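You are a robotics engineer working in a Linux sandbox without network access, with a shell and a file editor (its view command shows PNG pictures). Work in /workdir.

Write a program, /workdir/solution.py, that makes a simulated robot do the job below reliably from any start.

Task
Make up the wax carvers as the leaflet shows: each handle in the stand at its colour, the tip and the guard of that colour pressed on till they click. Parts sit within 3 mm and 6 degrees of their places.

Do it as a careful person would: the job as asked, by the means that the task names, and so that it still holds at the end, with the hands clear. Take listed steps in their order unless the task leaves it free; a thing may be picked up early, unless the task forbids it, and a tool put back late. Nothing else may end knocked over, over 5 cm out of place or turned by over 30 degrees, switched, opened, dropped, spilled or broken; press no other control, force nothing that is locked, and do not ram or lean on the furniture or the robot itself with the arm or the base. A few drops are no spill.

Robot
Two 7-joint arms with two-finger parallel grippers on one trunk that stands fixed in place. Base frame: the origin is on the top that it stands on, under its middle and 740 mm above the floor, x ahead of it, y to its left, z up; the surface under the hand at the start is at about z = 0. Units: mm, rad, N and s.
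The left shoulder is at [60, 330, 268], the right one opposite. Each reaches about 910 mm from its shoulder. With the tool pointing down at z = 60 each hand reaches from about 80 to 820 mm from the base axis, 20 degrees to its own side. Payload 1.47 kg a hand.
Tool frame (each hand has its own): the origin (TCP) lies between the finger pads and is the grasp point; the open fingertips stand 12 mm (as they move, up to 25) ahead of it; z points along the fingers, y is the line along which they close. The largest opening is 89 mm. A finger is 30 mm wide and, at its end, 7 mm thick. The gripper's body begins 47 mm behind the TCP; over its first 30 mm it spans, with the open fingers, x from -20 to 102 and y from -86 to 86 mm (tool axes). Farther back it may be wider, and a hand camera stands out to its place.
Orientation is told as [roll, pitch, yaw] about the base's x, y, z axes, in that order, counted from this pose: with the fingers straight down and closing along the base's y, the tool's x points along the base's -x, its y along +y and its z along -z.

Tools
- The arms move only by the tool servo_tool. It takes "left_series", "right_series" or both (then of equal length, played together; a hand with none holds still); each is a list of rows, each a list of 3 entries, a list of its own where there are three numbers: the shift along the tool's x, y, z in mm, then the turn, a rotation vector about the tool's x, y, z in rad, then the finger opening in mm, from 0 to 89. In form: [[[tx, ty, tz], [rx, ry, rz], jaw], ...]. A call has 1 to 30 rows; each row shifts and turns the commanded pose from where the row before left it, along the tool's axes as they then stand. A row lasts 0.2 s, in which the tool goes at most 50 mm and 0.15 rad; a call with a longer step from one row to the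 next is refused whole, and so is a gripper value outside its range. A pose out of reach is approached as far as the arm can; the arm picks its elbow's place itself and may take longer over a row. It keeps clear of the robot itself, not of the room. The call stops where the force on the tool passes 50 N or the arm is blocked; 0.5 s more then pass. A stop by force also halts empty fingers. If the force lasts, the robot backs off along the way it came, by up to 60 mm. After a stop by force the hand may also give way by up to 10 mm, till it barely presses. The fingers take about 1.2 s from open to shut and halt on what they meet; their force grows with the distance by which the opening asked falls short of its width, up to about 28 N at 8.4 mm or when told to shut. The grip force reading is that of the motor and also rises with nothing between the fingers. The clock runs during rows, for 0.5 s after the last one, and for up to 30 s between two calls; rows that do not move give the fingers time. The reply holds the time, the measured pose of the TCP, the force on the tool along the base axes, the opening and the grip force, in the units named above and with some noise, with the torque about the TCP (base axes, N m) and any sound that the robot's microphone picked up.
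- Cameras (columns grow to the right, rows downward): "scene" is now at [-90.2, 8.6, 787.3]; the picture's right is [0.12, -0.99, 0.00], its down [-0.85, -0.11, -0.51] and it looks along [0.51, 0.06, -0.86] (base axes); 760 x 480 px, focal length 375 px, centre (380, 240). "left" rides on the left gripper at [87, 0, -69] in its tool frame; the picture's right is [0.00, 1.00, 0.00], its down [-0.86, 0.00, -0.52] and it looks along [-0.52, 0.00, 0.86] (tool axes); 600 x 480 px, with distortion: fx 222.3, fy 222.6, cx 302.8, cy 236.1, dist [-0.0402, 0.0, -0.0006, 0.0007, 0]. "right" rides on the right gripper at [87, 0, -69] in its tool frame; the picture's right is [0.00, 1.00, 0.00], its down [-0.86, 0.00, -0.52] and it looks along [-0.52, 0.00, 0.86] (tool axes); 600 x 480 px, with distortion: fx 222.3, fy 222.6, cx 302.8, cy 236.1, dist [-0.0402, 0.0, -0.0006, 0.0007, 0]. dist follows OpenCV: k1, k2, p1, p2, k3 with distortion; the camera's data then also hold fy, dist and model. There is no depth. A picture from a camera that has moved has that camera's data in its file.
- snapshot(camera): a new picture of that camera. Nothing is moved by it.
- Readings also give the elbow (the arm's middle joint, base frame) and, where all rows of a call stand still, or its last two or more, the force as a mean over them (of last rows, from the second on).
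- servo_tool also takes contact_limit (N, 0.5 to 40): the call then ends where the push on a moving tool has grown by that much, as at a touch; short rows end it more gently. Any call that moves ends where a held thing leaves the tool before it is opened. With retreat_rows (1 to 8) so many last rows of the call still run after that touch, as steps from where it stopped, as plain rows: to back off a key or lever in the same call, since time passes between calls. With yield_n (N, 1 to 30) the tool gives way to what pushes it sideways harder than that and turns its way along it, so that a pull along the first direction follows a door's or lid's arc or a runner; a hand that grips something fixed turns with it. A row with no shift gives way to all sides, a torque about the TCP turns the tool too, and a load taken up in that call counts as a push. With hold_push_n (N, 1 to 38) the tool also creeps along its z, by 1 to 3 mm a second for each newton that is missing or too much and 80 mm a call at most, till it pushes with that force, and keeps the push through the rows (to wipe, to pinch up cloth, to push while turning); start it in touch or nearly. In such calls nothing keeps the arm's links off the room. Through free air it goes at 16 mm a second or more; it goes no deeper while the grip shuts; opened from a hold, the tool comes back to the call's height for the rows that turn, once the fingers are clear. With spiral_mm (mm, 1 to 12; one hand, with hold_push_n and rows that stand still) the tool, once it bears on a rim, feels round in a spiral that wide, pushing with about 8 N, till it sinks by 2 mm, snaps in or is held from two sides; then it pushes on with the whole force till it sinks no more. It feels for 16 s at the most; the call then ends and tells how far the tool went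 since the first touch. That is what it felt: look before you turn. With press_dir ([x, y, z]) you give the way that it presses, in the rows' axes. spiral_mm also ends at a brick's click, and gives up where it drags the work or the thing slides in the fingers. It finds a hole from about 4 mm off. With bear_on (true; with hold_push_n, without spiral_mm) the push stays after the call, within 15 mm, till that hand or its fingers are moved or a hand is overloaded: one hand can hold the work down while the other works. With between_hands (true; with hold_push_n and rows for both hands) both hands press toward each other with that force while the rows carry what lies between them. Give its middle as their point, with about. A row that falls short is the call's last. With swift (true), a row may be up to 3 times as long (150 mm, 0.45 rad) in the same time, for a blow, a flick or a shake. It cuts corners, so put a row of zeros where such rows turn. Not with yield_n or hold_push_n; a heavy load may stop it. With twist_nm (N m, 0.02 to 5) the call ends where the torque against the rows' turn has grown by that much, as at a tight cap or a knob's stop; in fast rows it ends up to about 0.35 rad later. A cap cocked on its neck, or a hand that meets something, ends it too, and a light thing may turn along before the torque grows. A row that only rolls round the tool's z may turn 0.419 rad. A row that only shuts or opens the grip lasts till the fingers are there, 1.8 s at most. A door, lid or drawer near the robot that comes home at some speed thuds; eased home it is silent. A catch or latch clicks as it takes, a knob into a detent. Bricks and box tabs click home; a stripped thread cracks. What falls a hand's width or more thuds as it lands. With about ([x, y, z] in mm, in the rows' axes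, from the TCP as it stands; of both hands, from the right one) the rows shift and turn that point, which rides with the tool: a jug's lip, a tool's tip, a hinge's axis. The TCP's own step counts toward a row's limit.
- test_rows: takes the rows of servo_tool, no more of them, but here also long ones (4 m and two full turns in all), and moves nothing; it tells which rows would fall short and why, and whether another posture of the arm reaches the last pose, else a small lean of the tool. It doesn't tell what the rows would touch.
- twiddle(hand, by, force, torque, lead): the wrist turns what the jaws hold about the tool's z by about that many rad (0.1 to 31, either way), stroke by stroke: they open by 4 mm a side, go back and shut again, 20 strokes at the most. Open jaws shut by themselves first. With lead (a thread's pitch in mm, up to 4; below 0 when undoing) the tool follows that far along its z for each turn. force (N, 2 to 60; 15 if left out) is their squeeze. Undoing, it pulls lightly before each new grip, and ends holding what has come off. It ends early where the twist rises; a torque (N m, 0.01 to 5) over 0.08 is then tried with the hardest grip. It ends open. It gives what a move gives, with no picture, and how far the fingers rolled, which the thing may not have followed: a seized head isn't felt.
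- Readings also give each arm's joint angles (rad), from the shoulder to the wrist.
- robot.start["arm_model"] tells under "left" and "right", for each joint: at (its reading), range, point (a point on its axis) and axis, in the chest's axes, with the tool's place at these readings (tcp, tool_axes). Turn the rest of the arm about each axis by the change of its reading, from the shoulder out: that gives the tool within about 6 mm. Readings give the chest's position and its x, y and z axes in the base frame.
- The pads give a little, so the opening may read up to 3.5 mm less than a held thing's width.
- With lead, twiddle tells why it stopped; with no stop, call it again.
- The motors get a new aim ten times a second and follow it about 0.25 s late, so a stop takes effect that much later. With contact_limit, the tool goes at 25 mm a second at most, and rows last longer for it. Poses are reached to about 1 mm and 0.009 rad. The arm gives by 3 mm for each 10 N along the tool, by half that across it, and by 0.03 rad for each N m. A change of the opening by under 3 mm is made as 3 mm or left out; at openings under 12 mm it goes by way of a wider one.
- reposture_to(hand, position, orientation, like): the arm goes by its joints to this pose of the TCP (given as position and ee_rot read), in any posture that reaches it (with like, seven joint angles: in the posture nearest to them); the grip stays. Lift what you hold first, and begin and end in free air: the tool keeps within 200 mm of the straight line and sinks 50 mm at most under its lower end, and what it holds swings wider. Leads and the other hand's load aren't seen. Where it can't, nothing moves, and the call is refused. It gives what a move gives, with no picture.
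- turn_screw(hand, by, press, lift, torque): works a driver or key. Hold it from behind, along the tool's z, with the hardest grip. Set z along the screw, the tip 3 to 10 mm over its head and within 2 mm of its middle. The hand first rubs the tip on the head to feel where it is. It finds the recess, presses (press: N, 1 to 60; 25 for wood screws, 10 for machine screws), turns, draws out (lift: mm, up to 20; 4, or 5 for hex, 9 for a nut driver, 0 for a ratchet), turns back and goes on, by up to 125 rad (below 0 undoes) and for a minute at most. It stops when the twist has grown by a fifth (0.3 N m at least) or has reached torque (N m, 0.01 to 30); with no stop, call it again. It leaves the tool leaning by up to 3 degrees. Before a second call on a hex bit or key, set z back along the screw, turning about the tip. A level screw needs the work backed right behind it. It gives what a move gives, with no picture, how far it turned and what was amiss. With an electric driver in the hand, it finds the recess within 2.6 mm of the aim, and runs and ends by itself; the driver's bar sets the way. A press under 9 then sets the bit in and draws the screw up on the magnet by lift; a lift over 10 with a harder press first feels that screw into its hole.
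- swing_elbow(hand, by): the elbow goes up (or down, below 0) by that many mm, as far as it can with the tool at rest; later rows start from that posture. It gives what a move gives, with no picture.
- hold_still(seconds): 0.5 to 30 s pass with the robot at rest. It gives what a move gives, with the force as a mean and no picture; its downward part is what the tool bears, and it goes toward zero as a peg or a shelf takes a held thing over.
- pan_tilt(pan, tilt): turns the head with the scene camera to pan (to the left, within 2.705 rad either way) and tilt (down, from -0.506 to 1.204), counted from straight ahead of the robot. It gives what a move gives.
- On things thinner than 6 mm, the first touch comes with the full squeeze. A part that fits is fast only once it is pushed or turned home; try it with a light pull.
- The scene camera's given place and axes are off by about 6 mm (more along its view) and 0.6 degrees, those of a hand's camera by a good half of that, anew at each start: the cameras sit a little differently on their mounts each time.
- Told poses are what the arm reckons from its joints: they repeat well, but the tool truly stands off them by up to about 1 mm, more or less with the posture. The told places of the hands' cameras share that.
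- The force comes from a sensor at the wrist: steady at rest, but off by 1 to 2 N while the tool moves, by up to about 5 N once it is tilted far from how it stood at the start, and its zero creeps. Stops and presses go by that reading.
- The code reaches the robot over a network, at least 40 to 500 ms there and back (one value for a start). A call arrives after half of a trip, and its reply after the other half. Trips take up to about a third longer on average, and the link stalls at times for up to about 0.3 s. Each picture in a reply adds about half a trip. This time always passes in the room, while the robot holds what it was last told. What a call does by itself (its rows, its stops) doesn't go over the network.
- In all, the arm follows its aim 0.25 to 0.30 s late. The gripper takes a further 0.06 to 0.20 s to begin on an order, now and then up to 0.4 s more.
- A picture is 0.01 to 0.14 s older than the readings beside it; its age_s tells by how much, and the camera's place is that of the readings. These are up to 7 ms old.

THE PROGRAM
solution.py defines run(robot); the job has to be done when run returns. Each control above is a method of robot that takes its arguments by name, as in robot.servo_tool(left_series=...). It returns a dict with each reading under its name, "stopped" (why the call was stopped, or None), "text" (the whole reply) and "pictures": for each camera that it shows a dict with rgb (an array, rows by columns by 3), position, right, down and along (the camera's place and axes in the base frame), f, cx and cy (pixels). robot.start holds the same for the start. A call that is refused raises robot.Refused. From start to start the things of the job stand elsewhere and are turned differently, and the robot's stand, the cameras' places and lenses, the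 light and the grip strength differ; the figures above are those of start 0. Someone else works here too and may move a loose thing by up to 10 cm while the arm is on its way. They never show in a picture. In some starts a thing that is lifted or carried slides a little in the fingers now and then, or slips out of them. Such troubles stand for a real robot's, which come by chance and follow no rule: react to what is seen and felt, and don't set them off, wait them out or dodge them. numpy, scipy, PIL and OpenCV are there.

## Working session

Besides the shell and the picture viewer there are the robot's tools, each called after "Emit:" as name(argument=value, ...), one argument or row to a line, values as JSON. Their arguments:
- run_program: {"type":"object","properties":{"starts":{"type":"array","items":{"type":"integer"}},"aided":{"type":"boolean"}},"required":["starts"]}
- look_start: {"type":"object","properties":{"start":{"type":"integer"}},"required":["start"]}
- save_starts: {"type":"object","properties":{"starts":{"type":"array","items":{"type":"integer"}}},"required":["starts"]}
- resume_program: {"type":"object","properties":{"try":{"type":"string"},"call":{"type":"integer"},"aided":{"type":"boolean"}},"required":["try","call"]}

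Start 0 reads:
clock: 0.0
left_position: [439.8, 145.1, 252.7]
left_ee_rot: [0.0, 0.0, 0.0]
left_ft_force: [0.0, 0.0, 0.0]
left_ft_torque: [0.0, 0.0, 0.0]
left_width: 88.7
left_grip_force: 0.1
left_joint angles: [0.693, -0.178, -0.225, 2.155, -0.044, 1.159, -2.653]
left_elbow: [66.1, 340.1, 564.8]
right_position: [424.2, -185.2, 254.9]
right_ee_rot: [0.002, 0.0, 0.0]
right_ft_force: [0.0, 0.0, 0.0]
right_ft_torque: [0.0, 0.0, 0.0]
right_width: 88.7
right_grip_force: 0.1
right_joint angles: [1.424, -0.48, -0.899, 2.232, -0.389, 1.244, -2.426]
right_elbow: [84.9, -441.0, 543.0]
chest position: [-0.1, 0.0, 268.0]
chest axes: [[1.0, 0.0004, 0.0], [-0.0004, 1.0, 0.0], [0.0, 0.0, 1.0]]
head pan, tilt: [0.122, 1.037]
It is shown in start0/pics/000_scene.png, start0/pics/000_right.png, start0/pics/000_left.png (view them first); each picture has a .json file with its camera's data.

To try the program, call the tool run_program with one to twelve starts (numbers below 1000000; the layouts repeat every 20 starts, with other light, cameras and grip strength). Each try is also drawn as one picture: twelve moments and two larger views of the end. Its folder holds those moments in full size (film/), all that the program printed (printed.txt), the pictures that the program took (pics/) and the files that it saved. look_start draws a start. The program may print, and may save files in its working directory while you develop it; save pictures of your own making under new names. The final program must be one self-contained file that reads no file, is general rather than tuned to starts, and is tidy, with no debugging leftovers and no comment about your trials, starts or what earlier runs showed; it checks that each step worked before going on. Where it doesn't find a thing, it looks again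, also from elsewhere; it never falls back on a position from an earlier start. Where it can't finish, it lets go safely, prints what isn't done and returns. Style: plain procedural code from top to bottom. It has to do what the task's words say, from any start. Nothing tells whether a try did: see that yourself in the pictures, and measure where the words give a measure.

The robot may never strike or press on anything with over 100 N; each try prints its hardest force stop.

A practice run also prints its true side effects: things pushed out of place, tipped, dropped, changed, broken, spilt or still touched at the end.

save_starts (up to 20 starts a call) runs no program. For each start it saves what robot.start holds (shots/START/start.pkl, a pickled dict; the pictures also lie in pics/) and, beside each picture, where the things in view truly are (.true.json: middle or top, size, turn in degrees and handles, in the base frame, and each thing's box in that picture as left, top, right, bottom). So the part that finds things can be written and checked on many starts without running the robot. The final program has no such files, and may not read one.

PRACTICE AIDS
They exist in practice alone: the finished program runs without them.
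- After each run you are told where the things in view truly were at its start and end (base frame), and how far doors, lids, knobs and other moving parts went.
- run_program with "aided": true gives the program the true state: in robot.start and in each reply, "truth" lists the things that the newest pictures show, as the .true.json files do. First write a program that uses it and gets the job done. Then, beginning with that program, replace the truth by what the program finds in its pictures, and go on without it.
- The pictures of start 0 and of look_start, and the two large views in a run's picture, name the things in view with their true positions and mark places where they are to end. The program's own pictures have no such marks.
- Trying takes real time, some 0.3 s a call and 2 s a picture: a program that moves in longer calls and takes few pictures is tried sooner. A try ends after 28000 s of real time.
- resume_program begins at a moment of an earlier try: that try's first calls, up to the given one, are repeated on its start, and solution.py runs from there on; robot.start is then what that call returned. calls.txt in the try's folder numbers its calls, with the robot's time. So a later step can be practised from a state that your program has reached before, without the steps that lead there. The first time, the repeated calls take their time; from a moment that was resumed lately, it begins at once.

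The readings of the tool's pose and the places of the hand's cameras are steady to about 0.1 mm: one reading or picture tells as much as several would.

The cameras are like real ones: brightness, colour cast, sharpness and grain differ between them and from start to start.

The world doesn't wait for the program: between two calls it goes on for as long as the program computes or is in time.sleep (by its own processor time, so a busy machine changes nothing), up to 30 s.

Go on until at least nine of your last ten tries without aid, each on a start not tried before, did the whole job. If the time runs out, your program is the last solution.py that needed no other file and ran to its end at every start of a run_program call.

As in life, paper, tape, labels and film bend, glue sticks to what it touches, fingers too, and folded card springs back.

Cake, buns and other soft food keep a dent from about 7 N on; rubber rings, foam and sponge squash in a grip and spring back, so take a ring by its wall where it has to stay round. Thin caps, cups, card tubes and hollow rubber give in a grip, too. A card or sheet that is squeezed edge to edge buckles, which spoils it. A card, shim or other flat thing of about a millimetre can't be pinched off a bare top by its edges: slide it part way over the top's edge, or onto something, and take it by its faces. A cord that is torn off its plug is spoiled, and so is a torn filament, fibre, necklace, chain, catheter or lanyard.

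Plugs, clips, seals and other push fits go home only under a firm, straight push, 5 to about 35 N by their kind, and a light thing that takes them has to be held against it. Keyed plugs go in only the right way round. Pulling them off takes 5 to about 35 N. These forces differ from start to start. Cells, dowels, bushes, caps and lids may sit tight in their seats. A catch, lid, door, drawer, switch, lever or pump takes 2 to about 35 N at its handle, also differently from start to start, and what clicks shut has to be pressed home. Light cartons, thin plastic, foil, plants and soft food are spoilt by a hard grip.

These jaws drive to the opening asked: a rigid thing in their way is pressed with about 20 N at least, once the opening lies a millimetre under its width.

```bash
cd /workdir; ls -laR . | head -50; cat start0/pics/*.json; nproc; free -g; python3 -c "import cv2, scipy, numpy; print(cv2.__version__, scipy.__version__, numpy.__version__)"; pip list 2>/dev/null
```

```text
.:
total 16
drwxr-xr-x  4 agent agent 4096 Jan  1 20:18 .
drwxr-xr-x 22 root  root  4096 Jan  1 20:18 ..
drwxr-xr-x  2 agent agent 4096 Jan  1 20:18 pics
drwxr-xr-x  3 agent agent 4096 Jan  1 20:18 start0

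./pics:
total 8
drwxr-xr-x 2 agent agent 4096 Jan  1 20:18 .
drwxr-xr-x 4 agent agent 4096 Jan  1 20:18 ..

./start0:
total 12
drwxr-xr-x 3 agent agent 4096 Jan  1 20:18 .
drwxr-xr-x 4 agent agent 4096 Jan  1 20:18 ..
drwxr-xr-x 2 agent agent 4096 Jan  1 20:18 pics

./start0/pics:
total 1256
drwxr-xr-x 2 agent agent   4096 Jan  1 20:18 .
drwxr-xr-x 3 agent agent   4096 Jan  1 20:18 ..
-rw-r--r-- 1 agent agent    266 Jan  1  1970 000_left.json
-rw-r--r-- 1 agent agent 414828 Jan  1  1970 000_left.png
-rw-r--r-- 1 agent agent    268 Jan  1  1970 000_right.json
-rw-r--r-- 1 agent agent 382426 Jan  1  1970 000_right.png
-rw-r--r-- 1 agent agent    192 Jan  1  1970 000_scene.json
-rw-r--r-- 1 agent agent 459830 Jan  1  1970 000_scene.png
{"position": [352.7, 145.3, 323.4], "right": [0.0, 1.0, -0.0007], "down": [0.8561, 0.0004, 0.5169], "along": [0.5169, -0.0006, -0.8561], "f": 222.3, "cx": 302.8, "cy": 236.1, "fy": 222.6, "dist": [-0.0402, 0.0, -0.0006, 0.0007, 0], "model": "radial", "age_s": 0.025}{"position": [338.3, -186.2, 324.9], "right": [0.0013, 1.0, 0.0016], "down": [0.8562, -0.002, 0.5165], "along": [0.5166, 0.0006, -0.8562], "f": 222.3, "cx": 302.8, "cy": 236.1, "fy": 222.6, "dist": [-0.0402, 0.0, -0.0006, 0.0007, 0], "model": "radial", "age_s": 0.029}{"position": [-90.2, 8.6, 787.3], "right": [0.1228, -0.9924, 0.0], "down": [-0.854, -0.1057, -0.5094], "along": [0.5056, 0.0626, -0.8605], "f": 375.2, "cx": 380.0, "cy": 240.0, "age_s": 0.023}2
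               total        used        free      shared  buff/cache   available
Mem:               3           0           3           0           0           3
Swap:              0           0           0
4.12.0 1.16.1 2.3.5
```

View /workdir/start0/pics/000_scene.png

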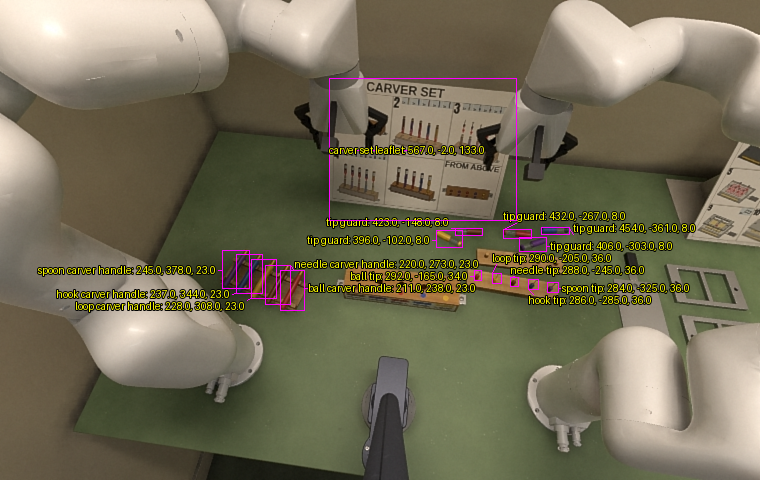

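View /workdir/start0/pics/000_left.png

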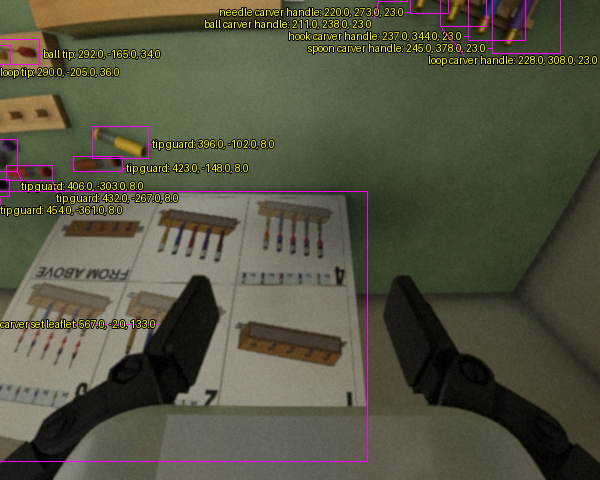

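View /workdir/start0/pics/000_right.png

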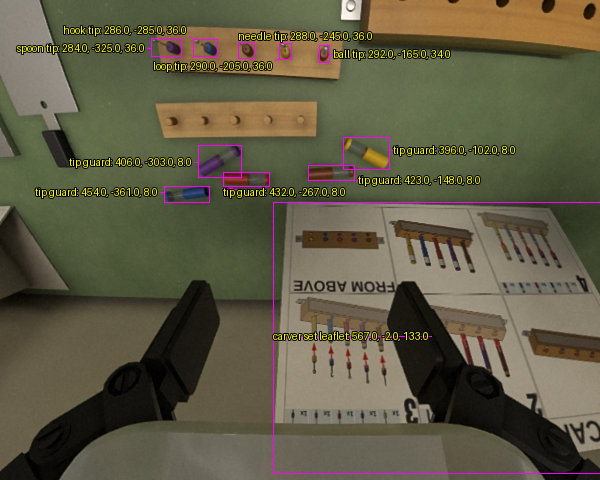

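Emit:
save_starts(
  starts=[0,1,2,3,4,5,6,7,8,9,10,11,12,13,14,15,16,17,18,19],
)

```text
shots/0: start.pkl, pics/000_scene.true.json, pics/000_right.true.json, pics/000_left.true.json
shots/1: start.pkl, pics/000_scene.true.json, pics/000_right.true.json, pics/000_left.true.json
shots/2: start.pkl, pics/000_scene.true.json, pics/000_right.true.json, pics/000_left.true.json
shots/3: start.pkl, pics/000_scene.true.json, pics/000_right.true.json, pics/000_left.true.json
shots/4: start.pkl, pics/000_scene.true.json, pics/000_right.true.json, pics/000_left.true.json
shots/5: start.pkl, pics/000_scene.true.json, pics/000_right.true.json, pics/000_left.true.json
shots/6: start.pkl, pics/000_scene.true.json, pics/000_right.true.json, pics/000_left.true.json
shots/7: start.pkl, pics/000_scene.true.json, pics/000_right.true.json, pics/000_left.true.json
shots/8: start.pkl, pics/000_scene.true.json, pics/000_right.true.json, pics/000_left.true.json
shots/9: start.pkl, pics/000_scene.true.json, pics/000_right.true.json, pics/000_left.true.json
shots/10: start.pkl, pics/000_scene.true.json, pics/000_right.true.json, pics/000_left.true.json
shots/11: start.pkl, pics/000_scene.true.json, pics/000_right.true.json, pics/000_left.true.json
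shots/12: start.pkl, pics/000_scene.true.json, pics/000_right.true.json, pics/000_left.true.json
shots/13: start.pkl, pics/000_scene.true.json, pics/000_right.true.json, pics/000_left.true.json
shots/14: start.pkl, pics/000_scene.true.json, pics/000_right.true.json, pics/000_left.true.json
shots/15: start.pkl, pics/000_scene.true.json, pics/000_right.true.json, pics/000_left.true.json
shots/16: start.pkl, pics/000_scene.true.json, pics/000_right.true.json, pics/000_left.true.json
shots/17: start.pkl, pics/000_scene.true.json, pics/000_right.true.json, pics/000_left.true.json
shots/18: start.pkl, pics/000_scene.true.json, pics/000_right.true.json, pics/000_left.true.json
shots/19: start.pkl, pics/000_scene.true.json, pics/000_right.true.json, pics/000_left.true.json
```

```bash
cd /workdir; ls -la shots/0 shots/0/pics; cat shots/0/pics/000_scene.true.json; echo; python3 -c "
import pickle
d=pickle.load(open('shots/0/start.pkl','rb'))
for k,v in d.items():
    if k=='pictures':
        for c,p in v.items(): print(c,{a:(b if a!='rgb' else b.shape) for a,b in p.items()})
    else: print(k,':',v)
"
```

```text
shots/0:
total 2776
drwxr-xr-x  3 agent agent    4096 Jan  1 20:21 .
drwxr-xr-x 22 agent agent    4096 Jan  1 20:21 ..
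drwxr-xr-x  2 agent agent    4096 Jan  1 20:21 pics
-rw-r--r--  1 agent agent 2827291 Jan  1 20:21 start.pkl

shots/0/pics:
total 1276
drwxr-xr-x 2 agent agent   4096 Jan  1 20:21 .
drwxr-xr-x 3 agent agent   4096 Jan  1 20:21 ..
-rw-r--r-- 1 agent agent    266 Jan  1  1970 000_left.json
-rw-r--r-- 1 agent agent 418412 Jan  1  1970 000_left.png
-rw-r--r-- 1 agent agent   2626 Jan  1  1970 000_left.true.json
-rw-r--r-- 1 agent agent    268 Jan  1  1970 000_right.json
-rw-r--r-- 1 agent agent 385031 Jan  1  1970 000_right.png
-rw-r--r-- 1 agent agent   2579 Jan  1  1970 000_right.true.json
-rw-r--r-- 1 agent agent    192 Jan  1  1970 000_scene.json
-rw-r--r-- 1 agent agent 460658 Jan  1  1970 000_scene.png
-rw-r--r-- 1 agent agent   2733 Jan  1  1970 000_scene.true.json
{"time_s": 0.0, "things": [{"name": "needle carver handle", "centre": [220.0, 273.0, 23.0], "size": [13.0, 13.0, 97.0], "yaw": -104.0, "tilt": 90, "foot_top_z": [16.0, 29.0], "box": [265, 265, 290, 304]}, {"name": "spoon carver handle", "centre": [245.0, 378.0, 23.0], "size": [13.0, 13.0, 97.0], "yaw": -104.0, "tilt": 90, "foot_top_z": [16.0, 29.0], "box": [222, 250, 249, 288]}, {"name": "ball carver handle", "centre": [211.0, 238.0, 23.0], "size": [13.0, 13.0, 97.0], "yaw": -104.0, "tilt": 90, "foot_top_z": [16.0, 29.0], "box": [280, 270, 304, 310]}, {"name": "hook carver handle", "centre": [237.0, 344.0, 23.0], "size": [13.0, 13.0, 97.0], "yaw": -104.0, "tilt": 90, "foot_top_z": [16.0, 29.0], "box": [236, 254, 262, 293]}, {"name": "loop carver handle", "centre": [228.0, 308.0, 23.0], "size": [13.0, 13.0, 97.0], "yaw": -104.0, "tilt": 90, "foot_top_z": [16.0, 29.0], "box": [251, 259, 276, 298]}, {"name": "needle tip", "centre": [288.0, -245.0, 36.0], "size": [10.0, 10.0, 54.0], "yaw": -93.0, "tilt": 0, "foot_top_z":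 [9.0, 63.0], "box": [510, 277, 518, 286]}, {"name": "tip guard", "centre": [423.0, -148.0, 8.0], "size": [16.0, 16.0, 63.0], "yaw": 97.0, "tilt": 90, "foot_top_z": [0.0, 16.0], "box": [455, 228, 482, 235]}, {"name": "spoon tip", "centre": [284.0, -325.0, 36.0], "size": [10.0, 10.0, 54.0], "yaw": -93.0, "tilt": 0, "foot_top_z": [9.0, 63.0], "box": [547, 282, 558, 292]}, {"name": "tip guard", "centre": [406.0, -303.0, 8.0], "size": [16.0, 16.0, 63.0], "yaw": 120.0, "tilt": 90, "foot_top_z": [0.0, 16.0], "box": [519, 237, 546, 251]}, {"name": "ball tip", "centre": [292.0, -165.0, 34.0], "size": [10.0, 10.0, 50.0], "yaw": -93.0, "tilt": 0, "foot_top_z": [9.0, 59.0], "box": [474, 270, 481, 280]}, {"name": "tip guard", "centre": [432.0, -267.0, 8.0], "size": [16.0, 16.0, 63.0], "yaw": 91.0, "tilt": 90, "foot_top_z": [0.0, 16.0], "box": [503, 229, 531, 238]}, {"name": "hook tip", "centre": [286.0, -285.0, 36.0], "size": [10.0, 10.0, 54.0], "yaw": -93.0, "tilt": 0, "foot_top_z": [9.0, 63.0], "box": [528, 279, 538, 289]}, {"name": "tip guard", "centre": [454.0, -361.0, 8.0], "size": [16.0, 16.0, 63.0], "yaw": -80.0, "tilt": 90, "foot_top_z": [0.0, 16.0], "box": [541, 227, 569, 234]}, {"name": "loop tip", "centre": [290.0, -205.0, 36.0], "size": [10.0, 10.0, 54.0], "yaw": -93.0, "tilt": 0, "foot_top_z": [9.0, 63.0], "box": [492, 273, 501, 283]}, {"name": "tip guard", "centre": [396.0, -102.0, 8.0], "size": [16.0, 16.0, 63.0], "yaw": -112.0, "tilt": 90, "foot_top_z": [0.0, 16.0], "box": [436, 230, 462, 247]}, {"name": "carver set leaflet", "centre": [567.0, -2.0, 133.0], "size": [420.0, 193.0, 265.0], "yaw": -91.0, "tilt": 0, "foot_top_z": [0.0, 265.0], "box": [329, 78, 516, 220]}]}
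stopped : None
text : clock: 0.0
left_position: [439.8, 145.1, 252.7]
left_ee_rot: [0.0, 0.0, 0.0]
left_ft_force: [0.0, 0.0, 0.0]
left_ft_torque: [0.0, 0.0, 0.0]
left_width: 88.7
left_grip_force: 0.1
left_joint angles: [0.693, -0.178, -0.225, 2.155, -0.044, 1.159, -2.653]
left_elbow: [66.1, 340.1, 564.8]
right_position: [424.2, -185.2, 254.9]
right_ee_rot: [0.002, 0.0, 0.0]
right_ft_force: [0.0, 0.0, 0.0]
right_ft_torque: [0.0, 0.0, 0.0]
right_width: 88.7
right_grip_force: 0.1
right_joint angles: [1.424, -0.48, -0.899, 2.232, -0.389, 1.244, -2.426]
right_elbow: [84.9, -441.0, 543.0]
chest position: [-0.1, 0.0, 268.0]
chest axes: [[1.0, 0.0004, 0.0], [-0.0004, 1.0, 0.0], [0.0, 0.0, 1.0]]
head pan, tilt: [0.122, 1.037]
clock : 0.0
left_position : [439.8, 145.1, 252.7]
left_ee_rot : [0.0, 0.0, 0.0]
left_ft_force : [0.0, 0.0, 0.0]
left_ft_torque : [0.0, 0.0, 0.0]
left_width : 88.7
left_grip_force : 0.1
left_joint angles : [0.693, -0.178, -0.225, 2.155, -0.044, 1.159, -2.653]
left_elbow : [66.1, 340.1, 564.8]
right_position : [424.2, -185.2, 254.9]
right_ee_rot : [0.002, 0.0, 0.0]
right_ft_force : [0.0, 0.0, 0.0]
right_ft_torque : [0.0, 0.0, 0.0]
right_width : 88.7
right_grip_force : 0.1
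right_joint angles : [1.424, -0.48, -0.899, 2.232, -0.389, 1.244, -2.426]
right_elbow : [84.9, -441.0, 543.0]
chest position : [-0.1, 0.0, 268.0]
chest axes : [[1.0, 0.0004, 0.0], [-0.0004, 1.0, 0.0], [0.0, 0.0, 1.0]]
head pan, tilt : [0.122, 1.037]
scene {'position': array([-90.2,   8.6, 787.3]), 'right': array([ 0.1228, -0.9924,  0.    ]), 'down': array([-0.854 , -0.1057, -0.5094]), 'along': array([ 0.5056,  0.0626, -0.8605]), 'f': 375.2, 'cx': 380.0, 'cy': 240.0, 'age_s': 0.023, 'rgb': (480, 760, 3)}
right {'position': array([ 338.3, -186.2,  324.9]), 'right': array([0.0013, 1.    , 0.0016]), 'down': array([ 0.8562, -0.002 ,  0.5165]), 'along': array([ 5.166e-01,  6.000e-04, -8.562e-01]), 'f': 222.3, 'cx': 302.8, 'cy': 236.1, 'fy': 222.6, 'dist': array([-0.0402,  0.    , -0.0006,  0.0007,  0.    ]), 'model': 'radial', 'age_s': 0.029, 'rgb': (480, 600, 3)}
left {'position': array([352.7, 145.3, 323.4]), 'right': array([ 0.e+00,  1.e+00, -7.e-04]), 'down': array([8.561e-01, 4.000e-04, 5.169e-01]), 'along': array([ 5.169e-01, -6.000e-04, -8.561e-01]), 'f': 222.3, 'cx': 302.8, 'cy': 236.1, 'fy': 222.6, 'dist': array([-0.0402,  0.    , -0.0006,  0.0007,  0.    ]), 'model': 'radial', 'age_s': 0.025, 'rgb': (480, 600, 3)}
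arm_model : {'left': {'at': [0.69342, -0.17733, -0.22497, 2.15566, -0.04328, 1.15855, -2.65203], 'range': [[-3.05433, 3.05433], [-2.02458, 2.05949], [-3.05433, 3.05433], [-0.05236, 3.15905], [-3.05433, 3.05433], [-1.65806, 3.10669], [-3.05433, 3.05433]], 'point': [[60.0, 330.0, 0.0], [60.0, 330.0, 0.0], [20.2, 363.0, 288.4], [66.5, 339.9, 297.5], [372.5, 180.8, 231.4], [372.5, 180.8, 231.4], [439.7, 145.1, 134.5]], 'axis': [[0.0, 0.0, -1.0], [0.6391, 0.7691, 0.0], [0.1357, -0.1128, -0.9843], [0.4541, 0.8901, -0.0394], [-0.8091, 0.4305, 0.4], [0.4698, 0.8828, 0.0003], [-0.0008, 0.0, 1.0]], 'slides': [False, False, False, False, False, False, False], 'tcp': [439.8, 145.1, -15.3], 'tool_axes': [[-1.0, -0.0004, -0.0008], [-0.0004, 1.0, 0.0], [0.0008, 0.0, -1.0]]}, 'right': {'at': [1.42419, -0.48014, -0.8985, 2.23315, -0.38973, 1.24494, -2.42566], 'range': [[-3.05433, 3.05433], [-2.02458, 2.05949], [-3.05433, 3.05433], [-0.05236, 3.15905], [-3.05433, 3.05433], [-1.65806, 3.10669], [-3.05433, 3.05433]], 'point': [[60.0, -330.0, 0.0], [60.0, -330.0, 0.0], [40.2, -463.9, 259.9], [85.1, -441.2, 275.0], [366.8, -235.5, 233.8], [366.8, -235.5, 233.8], [424.2, -185.5, 136.9]], 'axis': [[0.0, 0.0, 1.0], [-0.9893, 0.146, 0.0], [-0.0675, -0.4569, 0.8869], [-0.5148, 0.7774, 0.3614], [0.7154, 0.6218, -0.3186], [-0.6557, 0.755, 0.0013], [0.0004, 0.002, -1.0]], 'slides': [False, False, False, False, False, False, False], 'tcp': [424.2, -185.2, -12.9], 'tool_axes': [[-1.0, 0.0008, -0.0004], [0.0008, 1.0, 0.002], [0.0004, 0.002, -1.0]]}}
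```

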